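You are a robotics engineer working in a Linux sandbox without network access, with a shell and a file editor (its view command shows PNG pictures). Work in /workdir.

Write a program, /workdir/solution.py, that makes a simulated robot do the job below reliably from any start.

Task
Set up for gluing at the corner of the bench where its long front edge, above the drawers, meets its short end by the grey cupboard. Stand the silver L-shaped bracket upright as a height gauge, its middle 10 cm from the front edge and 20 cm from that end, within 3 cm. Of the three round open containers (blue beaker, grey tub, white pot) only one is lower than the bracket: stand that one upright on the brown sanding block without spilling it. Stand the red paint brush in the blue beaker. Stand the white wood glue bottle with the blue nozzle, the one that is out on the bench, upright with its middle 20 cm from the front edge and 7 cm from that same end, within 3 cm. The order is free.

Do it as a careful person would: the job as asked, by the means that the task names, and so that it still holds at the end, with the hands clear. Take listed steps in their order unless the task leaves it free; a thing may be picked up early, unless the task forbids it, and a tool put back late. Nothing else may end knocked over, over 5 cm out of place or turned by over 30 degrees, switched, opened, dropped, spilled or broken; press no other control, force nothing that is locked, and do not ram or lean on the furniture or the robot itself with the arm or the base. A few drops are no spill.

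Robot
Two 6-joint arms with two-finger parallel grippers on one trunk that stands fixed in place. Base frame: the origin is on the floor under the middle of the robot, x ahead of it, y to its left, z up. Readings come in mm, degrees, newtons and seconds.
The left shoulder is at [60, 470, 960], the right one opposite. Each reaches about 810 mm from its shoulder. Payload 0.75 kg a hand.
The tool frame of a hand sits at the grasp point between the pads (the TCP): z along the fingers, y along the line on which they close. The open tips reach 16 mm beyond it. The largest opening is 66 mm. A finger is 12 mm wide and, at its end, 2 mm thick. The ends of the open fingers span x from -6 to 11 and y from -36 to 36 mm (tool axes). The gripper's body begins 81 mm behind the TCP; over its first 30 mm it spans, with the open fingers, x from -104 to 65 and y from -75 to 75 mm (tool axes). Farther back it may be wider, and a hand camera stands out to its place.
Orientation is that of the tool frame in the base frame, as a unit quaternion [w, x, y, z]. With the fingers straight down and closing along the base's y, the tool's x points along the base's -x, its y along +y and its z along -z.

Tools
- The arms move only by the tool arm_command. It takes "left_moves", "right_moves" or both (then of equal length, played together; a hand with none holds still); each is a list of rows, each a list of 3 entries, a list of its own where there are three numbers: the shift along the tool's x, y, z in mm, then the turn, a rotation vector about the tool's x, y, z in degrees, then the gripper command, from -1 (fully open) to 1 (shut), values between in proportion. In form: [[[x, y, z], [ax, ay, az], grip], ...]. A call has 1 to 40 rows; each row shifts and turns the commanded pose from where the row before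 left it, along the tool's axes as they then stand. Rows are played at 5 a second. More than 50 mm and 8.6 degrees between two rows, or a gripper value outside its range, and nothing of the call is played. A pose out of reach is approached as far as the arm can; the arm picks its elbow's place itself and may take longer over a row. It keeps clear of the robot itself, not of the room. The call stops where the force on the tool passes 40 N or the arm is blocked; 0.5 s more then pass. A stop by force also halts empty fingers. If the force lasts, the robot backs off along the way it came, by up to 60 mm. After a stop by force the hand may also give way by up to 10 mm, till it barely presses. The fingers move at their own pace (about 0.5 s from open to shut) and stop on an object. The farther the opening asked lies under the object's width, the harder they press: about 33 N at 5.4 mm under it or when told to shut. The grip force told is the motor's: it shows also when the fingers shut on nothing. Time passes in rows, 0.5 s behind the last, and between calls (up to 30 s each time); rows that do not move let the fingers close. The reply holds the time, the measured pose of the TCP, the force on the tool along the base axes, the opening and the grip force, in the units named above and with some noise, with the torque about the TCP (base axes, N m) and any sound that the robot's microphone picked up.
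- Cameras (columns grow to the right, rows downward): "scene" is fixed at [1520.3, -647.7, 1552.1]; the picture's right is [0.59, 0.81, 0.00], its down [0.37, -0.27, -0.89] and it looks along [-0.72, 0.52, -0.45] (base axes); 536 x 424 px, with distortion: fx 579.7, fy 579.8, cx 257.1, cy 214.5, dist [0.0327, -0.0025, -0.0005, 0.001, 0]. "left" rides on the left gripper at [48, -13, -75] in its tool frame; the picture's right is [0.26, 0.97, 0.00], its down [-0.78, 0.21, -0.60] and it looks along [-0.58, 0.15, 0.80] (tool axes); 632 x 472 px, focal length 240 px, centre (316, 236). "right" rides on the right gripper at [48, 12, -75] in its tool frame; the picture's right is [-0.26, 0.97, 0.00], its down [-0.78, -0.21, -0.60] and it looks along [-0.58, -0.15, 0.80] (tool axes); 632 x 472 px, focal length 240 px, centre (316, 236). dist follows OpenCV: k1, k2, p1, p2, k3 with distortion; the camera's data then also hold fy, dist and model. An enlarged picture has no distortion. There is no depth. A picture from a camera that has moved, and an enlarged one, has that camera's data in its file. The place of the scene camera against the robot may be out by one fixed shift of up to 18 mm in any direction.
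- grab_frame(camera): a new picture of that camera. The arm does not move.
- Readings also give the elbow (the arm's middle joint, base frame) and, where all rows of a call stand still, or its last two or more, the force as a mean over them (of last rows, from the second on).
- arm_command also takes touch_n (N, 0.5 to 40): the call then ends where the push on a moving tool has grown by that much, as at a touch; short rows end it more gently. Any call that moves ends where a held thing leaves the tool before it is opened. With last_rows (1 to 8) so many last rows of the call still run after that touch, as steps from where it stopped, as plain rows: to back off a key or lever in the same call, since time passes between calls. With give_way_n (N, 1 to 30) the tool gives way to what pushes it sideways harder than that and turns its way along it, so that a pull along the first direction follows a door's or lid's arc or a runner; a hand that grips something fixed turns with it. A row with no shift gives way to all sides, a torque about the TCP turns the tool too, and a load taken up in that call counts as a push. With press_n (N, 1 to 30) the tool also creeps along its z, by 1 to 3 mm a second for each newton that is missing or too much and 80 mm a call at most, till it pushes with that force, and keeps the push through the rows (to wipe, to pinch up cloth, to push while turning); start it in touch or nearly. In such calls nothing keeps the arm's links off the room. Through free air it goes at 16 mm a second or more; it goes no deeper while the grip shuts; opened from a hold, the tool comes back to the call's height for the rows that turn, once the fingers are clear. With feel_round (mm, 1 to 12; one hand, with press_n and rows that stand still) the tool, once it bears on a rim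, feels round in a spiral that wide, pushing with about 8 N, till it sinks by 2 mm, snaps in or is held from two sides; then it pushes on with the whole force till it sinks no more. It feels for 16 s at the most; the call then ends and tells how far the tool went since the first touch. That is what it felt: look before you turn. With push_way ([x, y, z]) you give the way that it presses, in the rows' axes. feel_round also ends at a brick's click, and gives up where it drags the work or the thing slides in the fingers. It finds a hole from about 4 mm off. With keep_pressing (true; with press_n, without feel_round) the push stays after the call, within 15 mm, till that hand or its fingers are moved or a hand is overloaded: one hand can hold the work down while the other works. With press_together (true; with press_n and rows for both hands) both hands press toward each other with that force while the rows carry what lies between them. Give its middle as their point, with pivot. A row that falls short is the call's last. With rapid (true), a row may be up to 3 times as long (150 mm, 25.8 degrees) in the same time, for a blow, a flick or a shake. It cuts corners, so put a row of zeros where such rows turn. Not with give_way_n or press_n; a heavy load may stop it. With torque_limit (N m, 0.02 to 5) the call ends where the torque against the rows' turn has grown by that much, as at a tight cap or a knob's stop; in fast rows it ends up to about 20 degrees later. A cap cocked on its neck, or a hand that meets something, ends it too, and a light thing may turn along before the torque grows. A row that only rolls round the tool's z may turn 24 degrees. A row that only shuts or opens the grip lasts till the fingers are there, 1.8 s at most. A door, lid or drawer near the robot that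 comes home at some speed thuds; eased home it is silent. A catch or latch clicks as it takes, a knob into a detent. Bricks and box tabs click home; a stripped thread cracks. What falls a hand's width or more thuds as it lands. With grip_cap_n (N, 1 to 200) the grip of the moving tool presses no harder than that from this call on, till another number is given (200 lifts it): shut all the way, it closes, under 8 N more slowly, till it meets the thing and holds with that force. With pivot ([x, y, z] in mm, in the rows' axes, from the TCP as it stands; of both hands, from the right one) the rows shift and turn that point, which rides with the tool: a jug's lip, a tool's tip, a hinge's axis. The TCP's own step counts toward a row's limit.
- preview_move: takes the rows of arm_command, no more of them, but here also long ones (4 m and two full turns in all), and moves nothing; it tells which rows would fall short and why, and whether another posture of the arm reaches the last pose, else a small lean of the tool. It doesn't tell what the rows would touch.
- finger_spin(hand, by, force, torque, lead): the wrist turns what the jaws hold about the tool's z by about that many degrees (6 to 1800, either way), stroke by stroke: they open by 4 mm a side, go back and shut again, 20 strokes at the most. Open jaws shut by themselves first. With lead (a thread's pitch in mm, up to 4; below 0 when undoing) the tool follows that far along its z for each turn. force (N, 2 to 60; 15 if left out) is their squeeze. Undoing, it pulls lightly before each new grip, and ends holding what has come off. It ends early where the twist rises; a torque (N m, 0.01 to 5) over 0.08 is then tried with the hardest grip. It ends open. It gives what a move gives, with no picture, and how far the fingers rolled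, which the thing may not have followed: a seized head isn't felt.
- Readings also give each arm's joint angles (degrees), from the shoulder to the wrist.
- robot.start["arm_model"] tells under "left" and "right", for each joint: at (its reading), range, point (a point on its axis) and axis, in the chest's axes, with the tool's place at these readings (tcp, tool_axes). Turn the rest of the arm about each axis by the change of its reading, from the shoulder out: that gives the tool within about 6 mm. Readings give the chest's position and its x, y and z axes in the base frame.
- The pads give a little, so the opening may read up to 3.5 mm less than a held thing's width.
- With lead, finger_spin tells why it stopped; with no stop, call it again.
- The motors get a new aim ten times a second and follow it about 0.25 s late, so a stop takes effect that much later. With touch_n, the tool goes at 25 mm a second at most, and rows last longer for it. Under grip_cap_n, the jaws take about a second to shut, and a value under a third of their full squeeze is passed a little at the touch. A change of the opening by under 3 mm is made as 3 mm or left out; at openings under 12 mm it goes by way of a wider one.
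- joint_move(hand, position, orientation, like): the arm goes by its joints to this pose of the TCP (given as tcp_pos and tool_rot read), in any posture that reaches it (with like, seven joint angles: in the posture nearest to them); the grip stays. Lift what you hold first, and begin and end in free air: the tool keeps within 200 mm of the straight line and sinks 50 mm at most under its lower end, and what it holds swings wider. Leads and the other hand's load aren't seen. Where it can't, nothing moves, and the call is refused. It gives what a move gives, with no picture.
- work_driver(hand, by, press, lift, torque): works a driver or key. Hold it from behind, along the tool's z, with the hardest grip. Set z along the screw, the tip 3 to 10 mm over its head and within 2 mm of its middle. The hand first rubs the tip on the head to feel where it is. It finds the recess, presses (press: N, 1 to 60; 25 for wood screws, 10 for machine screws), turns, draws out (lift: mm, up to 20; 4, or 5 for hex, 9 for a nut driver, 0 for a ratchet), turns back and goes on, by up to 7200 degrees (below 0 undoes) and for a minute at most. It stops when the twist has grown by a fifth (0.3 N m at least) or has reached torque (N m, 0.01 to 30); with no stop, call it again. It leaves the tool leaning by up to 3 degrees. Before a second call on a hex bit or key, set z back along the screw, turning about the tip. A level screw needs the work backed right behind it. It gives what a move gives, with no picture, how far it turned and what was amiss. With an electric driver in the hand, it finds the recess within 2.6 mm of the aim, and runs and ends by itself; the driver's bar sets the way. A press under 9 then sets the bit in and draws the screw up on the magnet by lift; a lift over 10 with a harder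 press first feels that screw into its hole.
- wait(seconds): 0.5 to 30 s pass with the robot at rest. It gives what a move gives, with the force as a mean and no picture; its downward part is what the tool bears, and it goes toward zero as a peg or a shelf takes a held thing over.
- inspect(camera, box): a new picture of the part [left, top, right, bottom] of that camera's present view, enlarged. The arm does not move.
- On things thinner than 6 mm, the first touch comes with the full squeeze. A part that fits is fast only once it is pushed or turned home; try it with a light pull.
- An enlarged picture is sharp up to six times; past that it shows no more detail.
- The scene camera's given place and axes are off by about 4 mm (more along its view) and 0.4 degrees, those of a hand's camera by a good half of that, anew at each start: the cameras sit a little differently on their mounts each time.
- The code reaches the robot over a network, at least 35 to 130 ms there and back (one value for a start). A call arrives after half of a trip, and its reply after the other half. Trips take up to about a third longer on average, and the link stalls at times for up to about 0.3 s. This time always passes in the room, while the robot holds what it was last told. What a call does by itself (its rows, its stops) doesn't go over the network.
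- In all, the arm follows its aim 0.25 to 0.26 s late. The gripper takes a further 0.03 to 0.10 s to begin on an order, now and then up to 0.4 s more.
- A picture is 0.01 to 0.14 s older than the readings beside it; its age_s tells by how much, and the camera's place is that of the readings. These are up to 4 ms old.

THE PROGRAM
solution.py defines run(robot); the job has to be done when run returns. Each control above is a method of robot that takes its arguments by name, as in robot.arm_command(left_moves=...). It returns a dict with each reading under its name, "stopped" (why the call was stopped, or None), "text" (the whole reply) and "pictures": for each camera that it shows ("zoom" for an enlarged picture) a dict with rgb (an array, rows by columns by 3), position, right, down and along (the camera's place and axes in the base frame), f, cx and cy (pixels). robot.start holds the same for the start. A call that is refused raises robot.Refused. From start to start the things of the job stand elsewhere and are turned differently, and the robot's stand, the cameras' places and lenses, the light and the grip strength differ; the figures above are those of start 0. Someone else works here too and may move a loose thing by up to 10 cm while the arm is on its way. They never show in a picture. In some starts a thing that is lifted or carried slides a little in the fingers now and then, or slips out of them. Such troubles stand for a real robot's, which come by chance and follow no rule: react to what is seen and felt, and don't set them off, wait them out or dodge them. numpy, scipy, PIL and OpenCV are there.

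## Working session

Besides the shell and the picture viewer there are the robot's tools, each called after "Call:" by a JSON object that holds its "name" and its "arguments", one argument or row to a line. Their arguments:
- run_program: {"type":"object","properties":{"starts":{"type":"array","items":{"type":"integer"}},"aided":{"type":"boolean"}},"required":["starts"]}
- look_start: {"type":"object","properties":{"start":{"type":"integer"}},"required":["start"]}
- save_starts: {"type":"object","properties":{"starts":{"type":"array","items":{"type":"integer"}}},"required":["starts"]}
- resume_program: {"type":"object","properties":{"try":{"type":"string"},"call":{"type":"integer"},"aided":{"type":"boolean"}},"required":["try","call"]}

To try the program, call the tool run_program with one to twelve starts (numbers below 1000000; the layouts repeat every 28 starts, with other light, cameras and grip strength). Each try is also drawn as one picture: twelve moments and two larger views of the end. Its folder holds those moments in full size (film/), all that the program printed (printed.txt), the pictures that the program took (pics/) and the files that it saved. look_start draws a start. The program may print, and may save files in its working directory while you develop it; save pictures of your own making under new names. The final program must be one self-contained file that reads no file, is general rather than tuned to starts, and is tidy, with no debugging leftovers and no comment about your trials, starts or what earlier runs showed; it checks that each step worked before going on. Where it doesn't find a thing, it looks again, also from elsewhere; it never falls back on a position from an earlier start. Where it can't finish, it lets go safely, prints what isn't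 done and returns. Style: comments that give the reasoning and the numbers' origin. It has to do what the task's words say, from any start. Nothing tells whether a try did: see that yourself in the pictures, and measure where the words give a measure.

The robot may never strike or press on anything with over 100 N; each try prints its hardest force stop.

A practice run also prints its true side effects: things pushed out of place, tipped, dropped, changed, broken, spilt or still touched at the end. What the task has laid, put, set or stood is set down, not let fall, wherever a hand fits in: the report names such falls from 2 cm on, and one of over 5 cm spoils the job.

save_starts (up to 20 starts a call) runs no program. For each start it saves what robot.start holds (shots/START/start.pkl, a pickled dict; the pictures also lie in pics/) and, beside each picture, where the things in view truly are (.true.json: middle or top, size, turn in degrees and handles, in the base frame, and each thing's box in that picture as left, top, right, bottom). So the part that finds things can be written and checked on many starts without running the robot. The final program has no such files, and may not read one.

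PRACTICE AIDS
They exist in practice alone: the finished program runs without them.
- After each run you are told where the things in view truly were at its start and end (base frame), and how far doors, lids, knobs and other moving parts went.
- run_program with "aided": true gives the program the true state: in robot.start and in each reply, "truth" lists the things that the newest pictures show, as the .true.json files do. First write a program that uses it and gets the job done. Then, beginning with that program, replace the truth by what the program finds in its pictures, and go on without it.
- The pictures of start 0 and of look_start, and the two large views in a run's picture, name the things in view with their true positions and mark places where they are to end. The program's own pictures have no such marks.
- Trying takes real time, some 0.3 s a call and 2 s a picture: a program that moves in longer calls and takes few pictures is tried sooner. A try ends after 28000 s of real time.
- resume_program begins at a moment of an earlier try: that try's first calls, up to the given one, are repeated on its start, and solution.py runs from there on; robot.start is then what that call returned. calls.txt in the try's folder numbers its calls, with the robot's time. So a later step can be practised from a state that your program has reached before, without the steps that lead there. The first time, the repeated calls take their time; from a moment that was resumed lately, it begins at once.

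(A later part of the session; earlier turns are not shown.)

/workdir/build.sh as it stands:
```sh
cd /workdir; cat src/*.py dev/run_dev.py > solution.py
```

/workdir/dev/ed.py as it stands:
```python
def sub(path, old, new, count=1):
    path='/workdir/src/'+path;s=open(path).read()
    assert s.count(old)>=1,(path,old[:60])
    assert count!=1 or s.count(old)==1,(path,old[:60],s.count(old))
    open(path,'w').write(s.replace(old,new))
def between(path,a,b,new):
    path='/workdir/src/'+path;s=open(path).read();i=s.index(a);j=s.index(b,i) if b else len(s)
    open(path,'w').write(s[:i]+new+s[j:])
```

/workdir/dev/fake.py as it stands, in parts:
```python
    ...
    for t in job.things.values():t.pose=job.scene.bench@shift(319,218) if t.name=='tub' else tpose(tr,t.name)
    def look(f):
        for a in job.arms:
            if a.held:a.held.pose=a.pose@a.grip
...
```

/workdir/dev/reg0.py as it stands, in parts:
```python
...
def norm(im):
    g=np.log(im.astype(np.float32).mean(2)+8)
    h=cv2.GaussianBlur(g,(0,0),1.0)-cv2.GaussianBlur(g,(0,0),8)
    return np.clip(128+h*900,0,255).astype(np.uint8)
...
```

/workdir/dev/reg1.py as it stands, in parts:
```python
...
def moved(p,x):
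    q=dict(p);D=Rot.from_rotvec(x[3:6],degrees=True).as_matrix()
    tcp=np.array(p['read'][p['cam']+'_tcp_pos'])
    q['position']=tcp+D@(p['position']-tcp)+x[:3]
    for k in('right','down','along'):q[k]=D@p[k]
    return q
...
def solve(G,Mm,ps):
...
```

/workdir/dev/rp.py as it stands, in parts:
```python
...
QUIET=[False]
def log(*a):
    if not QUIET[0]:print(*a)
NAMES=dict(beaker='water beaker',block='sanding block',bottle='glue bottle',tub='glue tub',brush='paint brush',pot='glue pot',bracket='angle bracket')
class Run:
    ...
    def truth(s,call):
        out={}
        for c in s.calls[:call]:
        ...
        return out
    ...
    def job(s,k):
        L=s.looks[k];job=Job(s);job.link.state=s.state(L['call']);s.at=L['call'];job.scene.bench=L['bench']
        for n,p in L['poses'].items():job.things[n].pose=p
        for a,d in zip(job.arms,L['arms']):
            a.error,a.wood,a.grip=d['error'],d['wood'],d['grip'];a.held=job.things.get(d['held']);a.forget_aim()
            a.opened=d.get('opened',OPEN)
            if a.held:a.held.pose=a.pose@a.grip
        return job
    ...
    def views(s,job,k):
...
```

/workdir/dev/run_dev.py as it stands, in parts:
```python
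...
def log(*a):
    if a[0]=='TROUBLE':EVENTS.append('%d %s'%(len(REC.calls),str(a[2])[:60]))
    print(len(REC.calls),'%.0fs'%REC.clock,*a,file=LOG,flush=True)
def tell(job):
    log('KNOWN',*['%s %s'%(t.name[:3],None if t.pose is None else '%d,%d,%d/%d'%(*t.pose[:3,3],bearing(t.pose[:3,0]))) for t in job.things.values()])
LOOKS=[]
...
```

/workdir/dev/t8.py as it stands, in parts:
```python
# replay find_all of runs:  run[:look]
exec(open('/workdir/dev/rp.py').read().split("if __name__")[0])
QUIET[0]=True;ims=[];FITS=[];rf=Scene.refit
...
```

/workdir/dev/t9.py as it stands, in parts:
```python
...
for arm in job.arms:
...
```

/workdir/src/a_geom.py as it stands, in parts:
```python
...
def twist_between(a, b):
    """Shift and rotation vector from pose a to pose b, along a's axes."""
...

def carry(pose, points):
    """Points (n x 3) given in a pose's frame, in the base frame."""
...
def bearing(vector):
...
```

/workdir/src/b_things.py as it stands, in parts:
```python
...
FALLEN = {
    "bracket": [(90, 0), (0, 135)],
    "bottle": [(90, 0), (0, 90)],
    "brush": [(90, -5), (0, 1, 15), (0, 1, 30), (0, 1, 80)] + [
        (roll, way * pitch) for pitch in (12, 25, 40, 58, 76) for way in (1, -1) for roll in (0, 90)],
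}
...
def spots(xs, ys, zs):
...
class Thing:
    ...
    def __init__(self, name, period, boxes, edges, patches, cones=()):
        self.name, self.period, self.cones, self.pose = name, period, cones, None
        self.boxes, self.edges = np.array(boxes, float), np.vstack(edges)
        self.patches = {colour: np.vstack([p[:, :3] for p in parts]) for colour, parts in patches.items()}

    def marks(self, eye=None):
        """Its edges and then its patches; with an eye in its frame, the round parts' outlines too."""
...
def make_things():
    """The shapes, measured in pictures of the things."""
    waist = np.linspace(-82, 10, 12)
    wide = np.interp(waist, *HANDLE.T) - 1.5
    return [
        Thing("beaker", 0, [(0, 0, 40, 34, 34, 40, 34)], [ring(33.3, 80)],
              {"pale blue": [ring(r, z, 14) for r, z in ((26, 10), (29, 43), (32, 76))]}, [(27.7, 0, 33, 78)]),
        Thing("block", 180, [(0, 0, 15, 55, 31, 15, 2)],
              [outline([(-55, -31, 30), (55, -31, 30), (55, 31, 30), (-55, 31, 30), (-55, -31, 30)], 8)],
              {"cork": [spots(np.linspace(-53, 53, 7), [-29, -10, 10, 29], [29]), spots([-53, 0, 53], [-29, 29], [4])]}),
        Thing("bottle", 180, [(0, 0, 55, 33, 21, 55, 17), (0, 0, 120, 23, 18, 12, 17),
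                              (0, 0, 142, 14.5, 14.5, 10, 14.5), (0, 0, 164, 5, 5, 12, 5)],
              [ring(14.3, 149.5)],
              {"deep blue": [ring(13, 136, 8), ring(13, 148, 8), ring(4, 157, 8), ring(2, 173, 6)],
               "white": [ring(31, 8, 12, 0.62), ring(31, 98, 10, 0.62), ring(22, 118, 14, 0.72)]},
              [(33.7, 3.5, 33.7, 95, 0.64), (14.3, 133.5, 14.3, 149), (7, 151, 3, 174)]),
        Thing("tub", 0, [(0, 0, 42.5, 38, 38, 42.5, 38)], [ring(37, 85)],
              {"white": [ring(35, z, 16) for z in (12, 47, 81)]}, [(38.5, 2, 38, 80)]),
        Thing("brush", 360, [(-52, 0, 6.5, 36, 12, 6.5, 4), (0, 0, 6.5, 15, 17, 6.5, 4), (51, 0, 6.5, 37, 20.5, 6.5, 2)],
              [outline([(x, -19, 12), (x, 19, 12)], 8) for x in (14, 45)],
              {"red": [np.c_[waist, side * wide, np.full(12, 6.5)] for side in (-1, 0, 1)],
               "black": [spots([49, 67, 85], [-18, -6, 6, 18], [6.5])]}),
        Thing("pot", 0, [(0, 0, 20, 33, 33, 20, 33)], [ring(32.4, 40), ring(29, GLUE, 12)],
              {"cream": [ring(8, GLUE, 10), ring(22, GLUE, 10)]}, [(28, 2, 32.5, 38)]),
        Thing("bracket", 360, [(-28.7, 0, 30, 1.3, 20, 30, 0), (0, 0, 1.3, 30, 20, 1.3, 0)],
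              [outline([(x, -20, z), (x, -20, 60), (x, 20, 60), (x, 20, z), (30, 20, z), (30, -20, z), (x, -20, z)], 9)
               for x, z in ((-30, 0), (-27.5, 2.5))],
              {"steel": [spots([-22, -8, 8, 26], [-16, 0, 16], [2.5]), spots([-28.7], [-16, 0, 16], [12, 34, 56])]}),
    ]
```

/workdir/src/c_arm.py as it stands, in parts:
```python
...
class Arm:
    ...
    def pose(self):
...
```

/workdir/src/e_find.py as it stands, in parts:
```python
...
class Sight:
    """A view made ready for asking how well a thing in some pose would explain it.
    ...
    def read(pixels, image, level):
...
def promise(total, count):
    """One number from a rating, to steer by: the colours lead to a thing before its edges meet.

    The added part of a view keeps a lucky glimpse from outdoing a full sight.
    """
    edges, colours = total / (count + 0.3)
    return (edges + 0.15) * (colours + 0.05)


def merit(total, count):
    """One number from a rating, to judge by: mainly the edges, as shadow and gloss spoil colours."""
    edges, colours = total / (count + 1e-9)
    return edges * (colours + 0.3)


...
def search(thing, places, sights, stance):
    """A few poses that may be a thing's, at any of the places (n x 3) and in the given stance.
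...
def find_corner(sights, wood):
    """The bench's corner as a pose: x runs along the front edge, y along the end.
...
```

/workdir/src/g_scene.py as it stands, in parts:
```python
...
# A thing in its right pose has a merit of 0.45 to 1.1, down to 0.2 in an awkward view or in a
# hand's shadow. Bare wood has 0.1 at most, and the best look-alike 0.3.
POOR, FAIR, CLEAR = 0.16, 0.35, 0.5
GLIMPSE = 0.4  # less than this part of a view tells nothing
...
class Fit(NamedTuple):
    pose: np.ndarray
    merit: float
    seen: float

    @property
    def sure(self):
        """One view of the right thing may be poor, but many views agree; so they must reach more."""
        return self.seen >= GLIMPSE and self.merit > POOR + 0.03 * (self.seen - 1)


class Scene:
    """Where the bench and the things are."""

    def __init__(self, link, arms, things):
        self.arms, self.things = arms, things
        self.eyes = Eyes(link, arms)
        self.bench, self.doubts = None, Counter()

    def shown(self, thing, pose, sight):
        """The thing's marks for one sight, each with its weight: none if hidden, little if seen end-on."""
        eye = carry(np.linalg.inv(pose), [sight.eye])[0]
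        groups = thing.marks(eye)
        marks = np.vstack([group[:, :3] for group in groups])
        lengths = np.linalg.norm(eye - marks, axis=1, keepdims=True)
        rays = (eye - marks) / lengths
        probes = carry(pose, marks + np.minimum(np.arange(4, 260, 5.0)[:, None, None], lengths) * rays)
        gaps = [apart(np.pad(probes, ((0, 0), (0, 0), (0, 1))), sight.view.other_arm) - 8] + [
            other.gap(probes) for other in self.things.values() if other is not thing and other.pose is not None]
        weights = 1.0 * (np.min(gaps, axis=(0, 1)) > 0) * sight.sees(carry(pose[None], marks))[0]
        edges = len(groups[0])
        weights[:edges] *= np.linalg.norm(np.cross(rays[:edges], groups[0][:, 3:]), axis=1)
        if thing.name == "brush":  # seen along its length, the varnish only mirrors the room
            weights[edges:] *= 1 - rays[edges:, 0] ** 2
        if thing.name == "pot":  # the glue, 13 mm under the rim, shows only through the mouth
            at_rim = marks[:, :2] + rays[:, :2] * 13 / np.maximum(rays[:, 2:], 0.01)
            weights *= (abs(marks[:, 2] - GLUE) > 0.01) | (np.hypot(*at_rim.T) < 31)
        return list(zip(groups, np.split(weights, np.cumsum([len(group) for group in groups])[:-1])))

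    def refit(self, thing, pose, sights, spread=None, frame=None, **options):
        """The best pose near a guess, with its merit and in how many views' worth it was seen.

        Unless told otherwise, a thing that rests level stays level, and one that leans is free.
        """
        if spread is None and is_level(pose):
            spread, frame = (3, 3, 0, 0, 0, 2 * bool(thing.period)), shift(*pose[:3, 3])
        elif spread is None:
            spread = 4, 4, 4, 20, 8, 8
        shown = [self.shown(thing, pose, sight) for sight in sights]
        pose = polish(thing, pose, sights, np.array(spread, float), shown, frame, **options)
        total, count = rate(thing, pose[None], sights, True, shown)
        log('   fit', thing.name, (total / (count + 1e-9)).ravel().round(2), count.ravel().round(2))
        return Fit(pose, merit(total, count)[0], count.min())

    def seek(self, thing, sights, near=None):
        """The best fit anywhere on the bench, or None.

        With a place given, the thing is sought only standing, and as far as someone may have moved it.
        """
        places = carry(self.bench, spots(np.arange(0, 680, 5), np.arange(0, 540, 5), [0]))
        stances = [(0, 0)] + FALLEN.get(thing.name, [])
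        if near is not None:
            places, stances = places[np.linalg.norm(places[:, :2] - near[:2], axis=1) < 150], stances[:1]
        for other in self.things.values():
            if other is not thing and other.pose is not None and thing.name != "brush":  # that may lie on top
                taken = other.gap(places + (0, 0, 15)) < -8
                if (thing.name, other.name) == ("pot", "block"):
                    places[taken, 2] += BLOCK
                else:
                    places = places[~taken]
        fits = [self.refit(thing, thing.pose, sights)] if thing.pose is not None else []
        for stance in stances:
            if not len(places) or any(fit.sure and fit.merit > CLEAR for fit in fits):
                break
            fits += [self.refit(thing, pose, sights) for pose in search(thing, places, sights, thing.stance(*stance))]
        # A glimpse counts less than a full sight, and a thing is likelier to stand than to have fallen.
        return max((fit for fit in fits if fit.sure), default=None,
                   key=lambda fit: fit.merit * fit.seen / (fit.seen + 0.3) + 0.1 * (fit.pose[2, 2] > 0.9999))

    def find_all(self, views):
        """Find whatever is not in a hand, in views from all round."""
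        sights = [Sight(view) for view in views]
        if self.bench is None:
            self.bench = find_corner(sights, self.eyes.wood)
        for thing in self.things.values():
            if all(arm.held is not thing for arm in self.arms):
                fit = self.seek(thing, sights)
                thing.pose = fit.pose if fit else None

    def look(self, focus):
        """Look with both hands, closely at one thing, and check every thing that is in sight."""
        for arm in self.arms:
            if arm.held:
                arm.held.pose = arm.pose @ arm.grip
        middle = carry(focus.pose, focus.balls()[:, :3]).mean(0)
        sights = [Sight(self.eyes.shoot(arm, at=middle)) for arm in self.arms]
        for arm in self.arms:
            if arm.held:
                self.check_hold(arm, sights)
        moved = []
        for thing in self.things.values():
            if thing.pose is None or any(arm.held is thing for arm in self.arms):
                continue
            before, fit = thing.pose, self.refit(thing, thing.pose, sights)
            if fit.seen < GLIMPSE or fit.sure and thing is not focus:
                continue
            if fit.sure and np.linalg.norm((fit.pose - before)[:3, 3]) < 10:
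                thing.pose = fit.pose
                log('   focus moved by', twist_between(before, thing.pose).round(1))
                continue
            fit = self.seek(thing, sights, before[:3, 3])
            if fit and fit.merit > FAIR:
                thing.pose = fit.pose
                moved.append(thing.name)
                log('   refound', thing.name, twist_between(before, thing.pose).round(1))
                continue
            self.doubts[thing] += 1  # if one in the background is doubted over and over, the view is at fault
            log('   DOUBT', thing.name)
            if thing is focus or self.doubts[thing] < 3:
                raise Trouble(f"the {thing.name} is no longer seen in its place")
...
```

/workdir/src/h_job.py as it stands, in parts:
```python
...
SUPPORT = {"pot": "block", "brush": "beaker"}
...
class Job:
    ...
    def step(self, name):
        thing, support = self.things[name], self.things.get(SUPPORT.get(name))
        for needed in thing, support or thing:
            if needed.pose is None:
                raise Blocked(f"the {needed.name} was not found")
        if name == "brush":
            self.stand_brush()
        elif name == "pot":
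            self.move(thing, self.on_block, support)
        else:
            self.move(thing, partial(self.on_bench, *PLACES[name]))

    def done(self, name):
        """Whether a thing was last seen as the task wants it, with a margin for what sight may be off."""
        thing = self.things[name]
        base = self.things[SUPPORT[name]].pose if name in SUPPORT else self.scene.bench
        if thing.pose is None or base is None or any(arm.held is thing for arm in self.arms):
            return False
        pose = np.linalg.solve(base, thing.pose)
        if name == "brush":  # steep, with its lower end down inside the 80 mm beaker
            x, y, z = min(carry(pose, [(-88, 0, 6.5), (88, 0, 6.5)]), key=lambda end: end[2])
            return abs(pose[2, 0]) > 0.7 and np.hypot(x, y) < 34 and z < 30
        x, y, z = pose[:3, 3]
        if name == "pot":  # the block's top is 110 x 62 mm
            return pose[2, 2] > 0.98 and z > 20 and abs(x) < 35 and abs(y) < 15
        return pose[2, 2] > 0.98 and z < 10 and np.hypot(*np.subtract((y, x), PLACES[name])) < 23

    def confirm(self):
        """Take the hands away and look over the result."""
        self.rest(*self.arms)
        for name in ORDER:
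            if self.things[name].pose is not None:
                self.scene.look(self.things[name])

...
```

View /workdir/o.png

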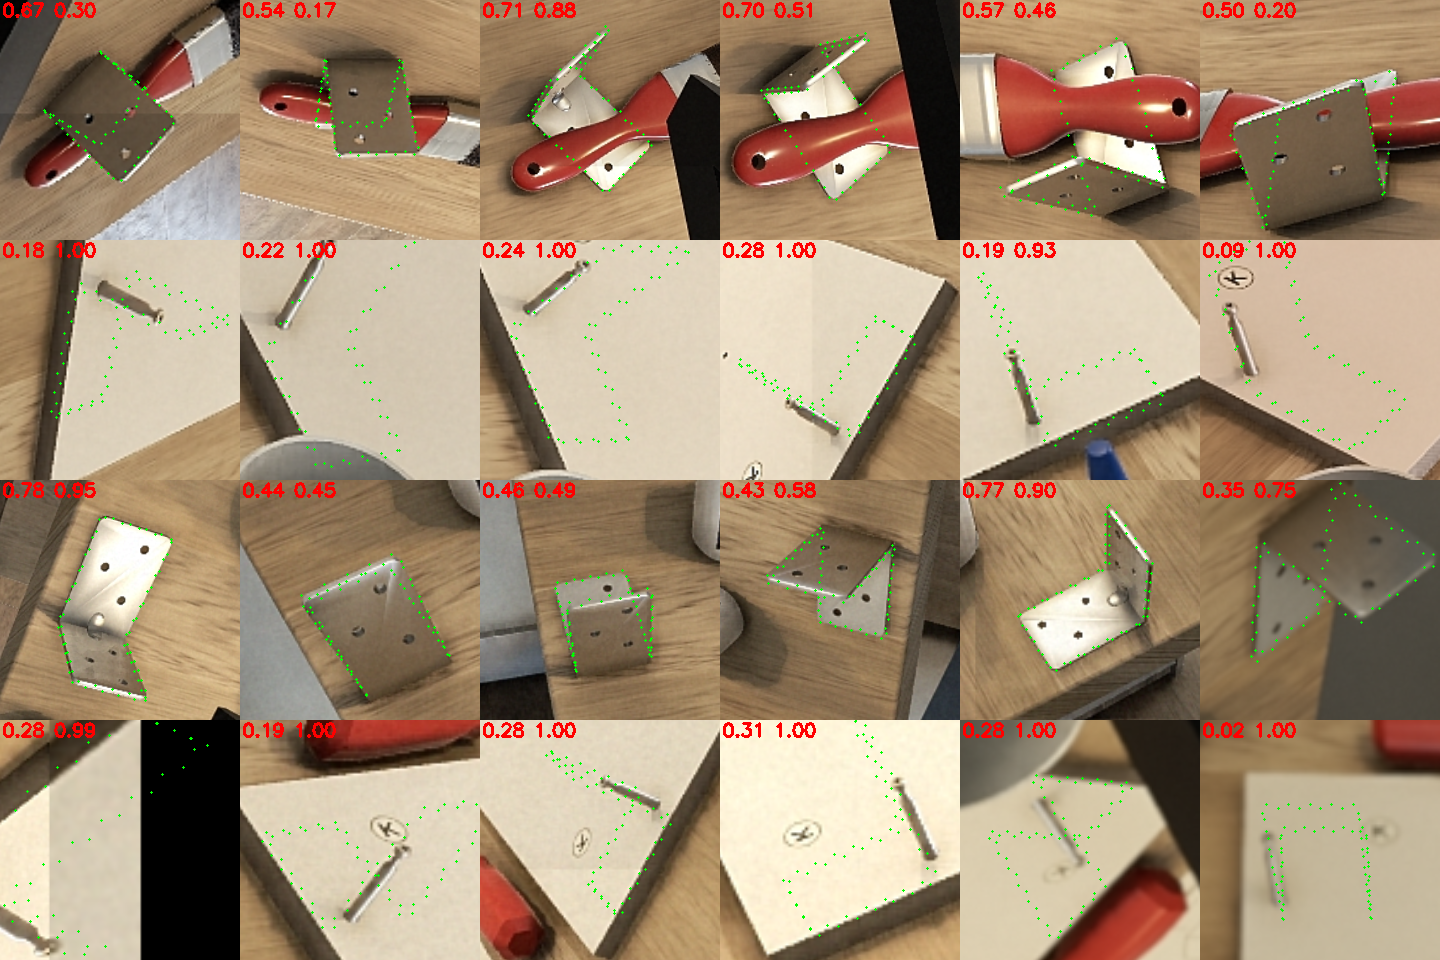

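```bash
cd /workdir && python3 - <<'E'
exec(open('/workdir/dev/ed.py').read())
sub('b_things.py','''              {"steel": [spots([-22, -8, 8, 26], [-16, 0, 16], [2.5]), spots([-28.7], [-16, 0, 16], [12, 34, 56])]}),''','''              # The upright plate only mirrors the bench. The wood round the foot tells it from the white board.
              {"steel": [spots([-18, -4, 11, 26], [-16, 0, 16], [2.5])],
               "wood": [spots([-15, 0, 15, 30], [-27, 27], [0]), spots([37], [-20, -7, 7, 20], [0])]}),''')
sub('g_scene.py','''        if thing.name == "pot":  # the glue''','''        if thing.name == "bracket" and eye[0] < -30:  # the plate hides the foot from behind
            at_plate = marks + rays * (-28.7 - marks[:, :1]) / np.minimum(rays[:, :1], -0.01)
            weights *= (marks[:, 0] < -27) | (abs(at_plate[:, 1]) > 21) | (at_plate[:, 2] > 61)
        if thing.name == "pot":  # the glue''')
sub('e_find.py','''    edges, colours = total / (count + 1e-9)
    return edges * (colours + 0.3)
''','''    colours = (total[1] + 0.07) / (count[1] + 0.1)  # 0.7 where none is in view
    return total[0] / (count[0] + 1e-9) * (colours + 0.3)
''')
sub('e_find.py','''    edges, colours = total / (count + 0.3)
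    return (edges + 0.15) * (colours + 0.05)
''','''    edges, colours = total / (count + 0.3)
    return (edges + 0.15) * (colours + 0.05)
''')
sub('g_scene.py','merit(total, count)[0], count.min())','merit(total, count)[0], count[0, 0])')
between('g_scene.py','    def seek(','        for other in self.things.values():\n            if other is not thing','''    def seek(self, thing, sights, everywhere=True):
        """The best fit for a thing, or None.

        It is sought where it was, then standing as far round as someone may have moved it, and
        then, if asked, all over the reachable bench and in every way that it may have fallen.
        """
        places = carry(self.bench, spots(np.arange(0, 680, 5), np.arange(0, 540, 5), [0]))
''')
between('g_scene.py','        fits = [self.refit(thing, thing.pose, sights)] if','        # A glimpse counts','''        fits, searches, near = [], [], places
        if thing.pose is not None:
            near = places[np.linalg.norm(places[:, :2] - thing.pose[:2, 3], axis=1) < 150]
            fits, searches = [self.refit(thing, thing.pose, sights)], [(near, (0, 0))]
        if everywhere:
            searches += [(places, (0, 0))] + [(near, stance) for stance in FALLEN.get(thing.name, [])]
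        for area, stance in searches:
            if len(area) and not any(fit.sure and fit.merit > CLEAR for fit in fits):
                fits += [self.refit(thing, pose, sights) for pose in search(thing, area, sights, thing.stance(*stance))]
''')
sub('g_scene.py','self.seek(thing, sights, before[:3, 3])','self.seek(thing, sights, everywhere=False)')
sub('g_scene.py','''            before, fit = thing.pose, self.refit(thing, thing.pose, sights)
''','''            fit = self.refit(thing, thing.pose, sights)
''')
sub('g_scene.py','''np.linalg.norm((fit.pose - before)[:3, 3]) < 10:
                thing.pose = fit.pose
                log('   focus moved by', twist_between(before, thing.pose).round(1))
''','''np.linalg.norm((fit.pose - thing.pose)[:3, 3]) < 10:
                log('   focus moved by', twist_between(thing.pose, fit.pose).round(1))
                thing.pose = fit.pose
''')
sub('g_scene.py','''                thing.pose = fit.pose
                moved.append(thing.name)
                log('   refound', thing.name, twist_between(before, thing.pose).round(1))
''','''                log('   refound', thing.name, twist_between(thing.pose, fit.pose).round(1))
                thing.pose = fit.pose
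                moved.append(thing.name)
''')
sub('g_scene.py',"(total / (count + 1e-9)).ravel().round(2), count.ravel().round(2))","np.round([total[0, 0] / (count[0, 0] + 1e-9), (total[1, 0] + .07) / (count[1, 0] + .1)], 2), count[0].round(2))")
E
cat > dev/t13.py <<'E'
# refit every thing in every recorded look; report the lowest merits
exec(open('/workdir/dev/rp.py').read().split("if __name__")[0])
QUIET[0]=True;D={}
for a in sys.argv[1:]:
    r=Run(a)
    for k,L in enumerate(r.looks):
        if L['kind']!='look':continue
        job=r.job(k);sights=[Sight(v) for v in r.views(job,k)];tr=r.truth(L['call']+4)
        for t in job.things.values():
            if t.pose is None or t.name in('tub','beaker'):continue
            held=any(x.held is t for x in job.arms)
            f=job.scene.refit(t,t.pose,sights,*([(3,3,3,7,7,7*bool(t.period))] if held else []))
            if f.seen>=.4 and np.linalg.norm(np.subtract(tr[NAMES[t.name]]['centre'][:2],t.pose[:2,3]))<20:D.setdefault(t.name+'*'*held,[]).append((f.merit,f.seen,a.replace('_start','_')+':%d'%L['call'],np.linalg.norm((f.pose-t.pose)[:3,3])))
for n in sorted(D):
    v=sorted(D[n]);print(n,len(v),np.percentile([x[0] for x in v],[2,10,50]),np.percentile([x[3] for x in v],[50,90,100]).round(1),*['%.2f/%.1f %s'%x[:3] for x in v[:3]])
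E
export OMP_NUM_THREADS=1 OPENBLAS_NUM_THREADS=1; (python3 dev/t8.py 015_start{3:1,3:2,3:3,7,10,10:1,14,9} 014_start{0,4} | sed 's/|.*|/|/' ; python3 dev/t13.py 015_start{7,11}) > /tmp/a.txt &  python3 dev/t13.py 015_start{5,9,12,13} 014_start2; wait; cat /tmp/a.txt
```

```text
block 159 [0.36 0.44 0.62] [3.  5.5 7.2] 0.30/0.7 015_9:258 0.31/0.5 015_9:203 0.35/1.2 015_13:152
bottle 158 [0.46 0.55 0.69] [1.9 3.7 5.2] 0.30/0.8 014_2:123 0.32/0.7 014_2:111 0.43/0.5 014_2:116
bottle* 10 [0.59 0.6  0.63] [2.4 3.2 3.6] 0.59/1.0 015_12:241 0.60/1.0 015_5:245 0.60/0.8 014_2:221
bracket 163 [0.57 0.63 0.73] [1.5 3.  5.8] 0.54/0.4 015_12:191 0.55/0.6 014_2:123 0.56/0.9 015_12:115
bracket* 10 [0.62 0.67 0.73] [2.  2.5 3.3] 0.61/1.1 015_9:78 0.68/1.3 015_12:78 0.68/1.1 015_5:77
brush 149 [0.38 0.69 1.01] [1.7 4.  9. ] 0.35/1.1 015_12:121 0.38/1.0 015_5:114 0.38/1.1 015_12:115
brush* 31 [0.63 0.76 1.01] [1.8 3.2 5.3] 0.58/1.0 015_9:171 0.66/0.9 015_12:169 0.76/0.8 015_12:186
pot 150 [0.41 0.67 0.85] [ 1.3  4.1 14.2] 0.25/0.4 015_9:177 0.39/1.0 015_5:71 0.40/1.0 015_5:114
pot* 10 [0.67 0.71 0.8 ] [3.  6.5 6.8] 0.66/0.7 015_13:121 0.72/1.0 015_5:121 0.73/0.7 015_5:126
015_start3:1 (0.00)bea 0.86/4 e5 1s | (0.30)bra 0.34/1 e132 14s
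015_start3:2 (0.00)bea 0.84/6 e6 1s | (0.21)bra None 30s
015_start3:3 (0.00)bea 0.89/4 e6 1s | (0.29)bra 0.41/1 e270 22s
015_start7 (0.00)bea 0.73/6 e5 1s | (0.00)bra 0.79/6 e6 7s
015_start10 (0.00)bea 0.83/6 e5 1s | (0.34)bra 0.75/5 e5 11s
015_start10:1 (0.00)bea 0.80/5 e6 1s | (0.30)bra 0.71/4 e5 15s
015_start14 (0.00)bea 0.81/7 e4 1s | (0.00)bra 0.62/5 e6 8s
015_start9 (0.00)bea 0.79/6 e1 1s | (0.00)bra 0.70/6 e2 8s
014_start0 (0.00)bea 0.89/7 e3 2s | (0.21)bra 0.72/5 e3 11s
014_start4 (0.00)bea 0.81/7 e4 2s | (0.38)bra 0.61/6 e5 9s
block 64 [0.41 0.47 0.6 ] [3.6 4.9 5.2] 0.40/1.1 015_7:442 0.40/0.7 015_11:124 0.44/0.7 015_11:129
bottle 66 [0.55 0.62 0.75] [2.5 4.4 6.8] 0.54/1.4 015_7:327 0.54/1.3 015_11:240 0.55/1.3 015_11:230
bottle* 4 [0.67 0.68 0.69] [1.5 2.4 2.7] 0.67/1.0 015_7:339 0.69/1.0 015_11:252 0.70/0.9 015_11:247
bracket 73 [0.52 0.58 0.77] [1.  3.  4.6] 0.49/1.3 015_11:71 0.50/0.6 015_7:295 0.55/0.6 015_7:305
bracket* 2 [0.61 0.62 0.67] [3.3 3.6 3.7] 0.61/1.2 015_11:77 0.73/1.3 015_11:82
brush 62 [0.28 0.81 0.99] [1.7 4.9 6.8] 0.24/1.4 015_11:113 0.25/1.4 015_11:119 0.40/1.4 015_11:108
brush* 14 [0.77 0.86 0.99] [1.5 2.2 3.4] 0.75/1.0 015_7:263 0.85/1.0 015_11:176 0.89/1.0 015_7:278
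pot 68 [0.4  0.82 0.92] [1.3 2.9 4.7] 0.23/0.8 015_7:61 0.25/0.9 015_7:122 0.70/1.1 015_11:113
pot* 5 [0.77 0.83 0.94] [2.4 7.2 8.9] 0.76/0.5 015_7:205 0.93/0.9 015_11:124 0.94/1.0 015_11:119
```

```bash
cd /workdir && python3 - <<'E'
exec(open('/workdir/dev/ed.py').read())
sub('b_things.py','''        self.name, self.period, self.cones, self.pose = name, period, cones, None
''','''        self.name, self.period, self.cones = name, period, cones
        self.pose, self.lost = None, True  # once lost, it still counts as an obstacle where it was last
''')
between('g_scene.py','        fits, searches, near = [], [], places','    def look(','''        fits, searches, near = [], [], places
        if thing.pose is not None:
            near = places[np.linalg.norm(places[:, :2] - thing.pose[:2, 3], axis=1) < 150]
            fits, searches = [self.refit(thing, thing.pose, sights)], [(near, (0, 0))]
        if everywhere:
            searches += [(places, (0, 0))] + [(near, stance) for stance in FALLEN.get(thing.name, [])]
        for area, stance in searches:
            if len(area) and not any(fit.weight > CLEAR for fit in fits):
                fits += [self.refit(thing, pose, sights) for pose in search(thing, area, sights, thing.stance(*stance))]
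        least = 0.42 if thing.name == "bracket" else 0.3  # only the bracket has look-alikes
        return max((fit for fit in fits if fit.weight > least), default=None,
                   key=lambda fit: fit.weight + 0.1 * (fit.pose[2, 2] > 0.9999))  # standing is likelier

    def find_all(self, views):
        """Find whatever is not in a hand, in views from all round."""
        sights = [Sight(view) for view in views]
        if self.bench is None:
            self.bench = find_corner(sights, self.eyes.wood)
        for thing in self.things.values():
            if all(arm.held is not thing for arm in self.arms):
                fit = self.seek(thing, sights)
                thing.pose, thing.lost = fit.pose if fit else thing.pose, not fit

''')
between('g_scene.py','    @property\n    def sure','class Scene','''    @property
    def weight(self):
        """The merit, less for a mere glimpse."""
        return self.merit * self.seen / (self.seen + 0.3)


''')
sub('g_scene.py','''            if thing.pose is None or any(arm.held is thing for arm in self.arms):
                continue
            fit''','''            if thing.lost or any(arm.held is thing for arm in self.arms):
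                continue
            fit''')
sub('g_scene.py','if fit.seen < GLIMPSE or fit.sure and thing is not focus:','if fit.seen < GLIMPSE or fit.merit > POOR and thing is not focus:')
sub('g_scene.py','if fit.sure and np.linalg','if fit.merit > POOR and np.linalg')
sub('g_scene.py','if fit and fit.merit > FAIR:','if fit:')
sub('g_scene.py',"and the best look-alike 0.3.","and the best look-alike 0.38.")
sub('h_job.py','''            if needed.pose is None:
''','''            if needed.lost:
''')
sub('h_job.py','''        thing = self.things[name]
        base = self.things[SUPPORT[name]].pose if name in SUPPORT else self.scene.bench
        if thing.pose is None or base is None or any(arm.held is thing for arm in self.arms):
            return False
        pose = np.linalg.solve(base, thing.pose)
''','''        thing, support = self.things[name], self.things.get(SUPPORT.get(name))
        if thing.lost or support and support.lost or any(arm.held is thing for arm in self.arms):
            return False
        pose = np.linalg.solve(support.pose if support else self.scene.bench, thing.pose)
''')
sub('h_job.py','''            if self.things[name].pose is not None:
                self.scene.look''','''            if not self.things[name].lost:
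                self.scene.look''')
s=open('/workdir/dev/rp.py').read()
s=s.replace("job.things[n].pose=p","job.things[n].pose=p;job.things[n].lost=p is None")
open('/workdir/dev/rp.py','w').write(s)
s=open('/workdir/dev/fake.py').read()
s=s.replace("    def look(f):","    for t in job.things.values():t.lost=False\n    def look(f):")
open('/workdir/dev/fake.py','w').write(s)
s=open('/workdir/dev/run_dev.py').read()
s=s.replace("None if t.pose is None else '%d,%d,%d/%d'%(*t.pose[:3,3],bearing(t.pose[:3,0])))","'LOST' if t.lost else '%d,%d,%d/%d'%(*t.pose[:3,3],bearing(t.pose[:3,0]))+('' if t.pose[2,2]>.9999 else ' up%s'%t.pose[2,:3].round(2)))")
s=s.replace("str(a[2])[:60]","str(a[2]).replace('stopped in row','').replace('the ','')[:48]")
open('/workdir/dev/run_dev.py','w').write(s)
E
sed -n '/    def look/,/    def check_hold/p' src/g_scene.py; export OMP_NUM_THREADS=1 OPENBLAS_NUM_THREADS=1; python3 dev/t9.py | head -12 | awk '{print $NF, $(NF-1), $(NF-2)}' | tr '\n' ';'; (timeout 550 python3 dev/fake.py 14 15 16 17 18 19 20 & timeout 550 python3 dev/fake.py 21 22 23 24 25 26 27; wait) 2>&1 | cut -c1-250
```

```text
    def look(self, focus):
        """Look with both hands, closely at one thing, and check every thing that is in sight."""
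        for arm in self.arms:
            if arm.held:
                arm.held.pose = arm.pose @ arm.grip
        middle = carry(focus.pose, focus.balls()[:, :3]).mean(0)
        sights = [Sight(self.eyes.shoot(arm, at=middle)) for arm in self.arms]
        for arm in self.arms:
            if arm.held:
                self.check_hold(arm, sights)
        moved = []
        for thing in self.things.values():
            if thing.lost or any(arm.held is thing for arm in self.arms):
                continue
            fit = self.refit(thing, thing.pose, sights)
            if fit.seen < GLIMPSE or fit.merit > POOR and thing is not focus:
                continue
            if fit.merit > POOR and np.linalg.norm((fit.pose - thing.pose)[:3, 3]) < 10:
                log('   focus moved by', twist_between(thing.pose, fit.pose).round(1))
                thing.pose = fit.pose
                continue
            fit = self.seek(thing, sights, everywhere=False)
            if fit:
                log('   refound', thing.name, twist_between(thing.pose, fit.pose).round(1))
                thing.pose = fit.pose
                moved.append(thing.name)
                continue
            self.doubts[thing] += 1  # if one in the background is doubted over and over, the view is at fault
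            log('   DOUBT', thing.name)
            if thing is focus or self.doubts[thing] < 3:
                raise Trouble(f"the {thing.name} is no longer seen in its place")
        if moved:
            raise Moved(f"the {' and the '.join(moved)} has moved")

    def check_hold(self, arm, sights):
[64.39] [64.39] 1.3;[46.82] [46.82] 1.4;[37.96] [37.96] 0.9;[37.54] [37.54] 0.2;[46.9] [46.9] 0.0;[40.26] [40.26] 0.0;[114.89] [114.89] 0.0;[34.89] [34.89] 1.2;[61.49] [61.49] 1.5;[50.18] [50.18] 1.4;[196.42] [196.42] 1.4;[76.34] [76.34] 0.0;14 150s cpu 9 bral 0.78 | place 0.5 | potl 0.05 | place 0.0 | brul 1.44 at -44 side 0 pitch 40 | dip 0.01 | botl 0.01 | place 0.01
21 193s cpu 10 bral 0.08 | place 0.05 | potl 0.05 | place 0.0 | brur 4.38 at 30 side 0 pitch -40 | handover 1.02 | brul 0.04 at -51 side 90 pitch 25 | dip 0.01 | botl 0.01 | place 0.01
15 216s cpu 11 bral 0.3 | place 0.06 | potl 0.05 | place 0.0 | draw 1.07 | brur 5.16 at 30 side 5 pitch 40 | handover 1.39 | brul 0.14 at -53 side 0 pitch 10 | dip 0.11 | botl 0.01 | place 0.01
22 211s cpu 12 bral 0.05 | place 0.05 | potl 0.05 | place 0.0 | draw 1.28 | brur 4.59 at -24 side 5 pitch 10 | handover 1.6 | brul 0.59 at -66 side 0 pitch 25 | dip 0.37 | botl 0.01 | place 0.01
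16 215s cpu 11 bral 0.02 | place 0.02 | potl 0.06 | place 0.0 | draw 1.27 | brur 4.34 at 30 side 0 pitch -40 | handover 1.05 | brul 0.04 at -51 side 90 pitch 25 | dip 0.01 | botl 0.03 | place 0.03
23 184s cpu 10 bral 0.43 | place 0.01 | potl 0.05 | place 0.0 | brur 5.63 at -24 side 10 pitch 20 | handover 1.99 | brul 1.81 at -68 side 0 pitch 10 | dip 0.08 | botl 0.01 | place 0.01
24 156s cpu 8 bral 0.66 | place 0.1 | potl 0.05 | place 0.0 | brur 3.14 at -44 side 10 pitch -0 | dip 0.27 | botl 0.02 | place 0.02
17 185s cpu 10 bral 0.13 | place 0.03 | potl 0.05 | place 0.0 | brur 3.87 at -24 side 0 pitch -30 | handover 1.25 | brul 0.14 at -68 side 90 pitch 10 | dip 0.01 | botl 0.03 | place 0.03
18 193s cpu 10 bral 1.83 | place 1.0 | potl 0.05 | place 0.0 | brur 5.67 at -62 side 0 pitch 40 | handover 2.06 | brul 1.06 at -22 side 0 pitch 10 | dip 0.15 | botl 0.0 | place 0.0
25 218s cpu 12 bral 1.99 | place 1.89 | potl 0.05 | place 0.0 | draw 1.59 | brur 4.27 at -24 side 5 pitch -30 | handover 1.39 | brul 0.2 at -66 side 90 pitch 25 | dip 0.1 | botl 0.01 | place 0.01
26 156s cpu 8 bral 0.18 | place 0.07 | potl 0.05 | place 0.0 | brur 2.13 at -24 side 0 pitch 20 | dip 1.76 | botl 0.02 | place 0.03
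19 213s cpu 11 bral 1.97 | place 1.02 | potl 0.05 | place 0.0 | draw 1.32 | brur 4.49 at -24 side 5 pitch -40 | handover 1.84 | brul 0.16 at -68 side 90 pitch 10 | dip 0.08 | botl 0.01 | place 0.01
27 186s cpu 9 bral 1.43 | place 1.11 | potl 0.05 | place 0.01 | brur 3.96 at -24 side 0 pitch -40 | handover 0.93 | brul 0.16 at -66 side 90 pitch 25 | dip 0.08 | botl 0.0 | place 0.0
20 198s cpu 9 bral 0.34 | place 0.05 | potl 0.05 | place 0.0 | brur 3.83 at -24 side 0 pitch -20 | handover 1.18 | brul 0.16 at -68 side 90 pitch 10 | dip 0.1 | botl 0.01 | place 0.01
```

```bash
cd /workdir && sh build.sh && python3 -c "import ast;ast.parse(open('solution.py').read())" && cp solution.py sol_v3.py
```

```text
(no output)
```

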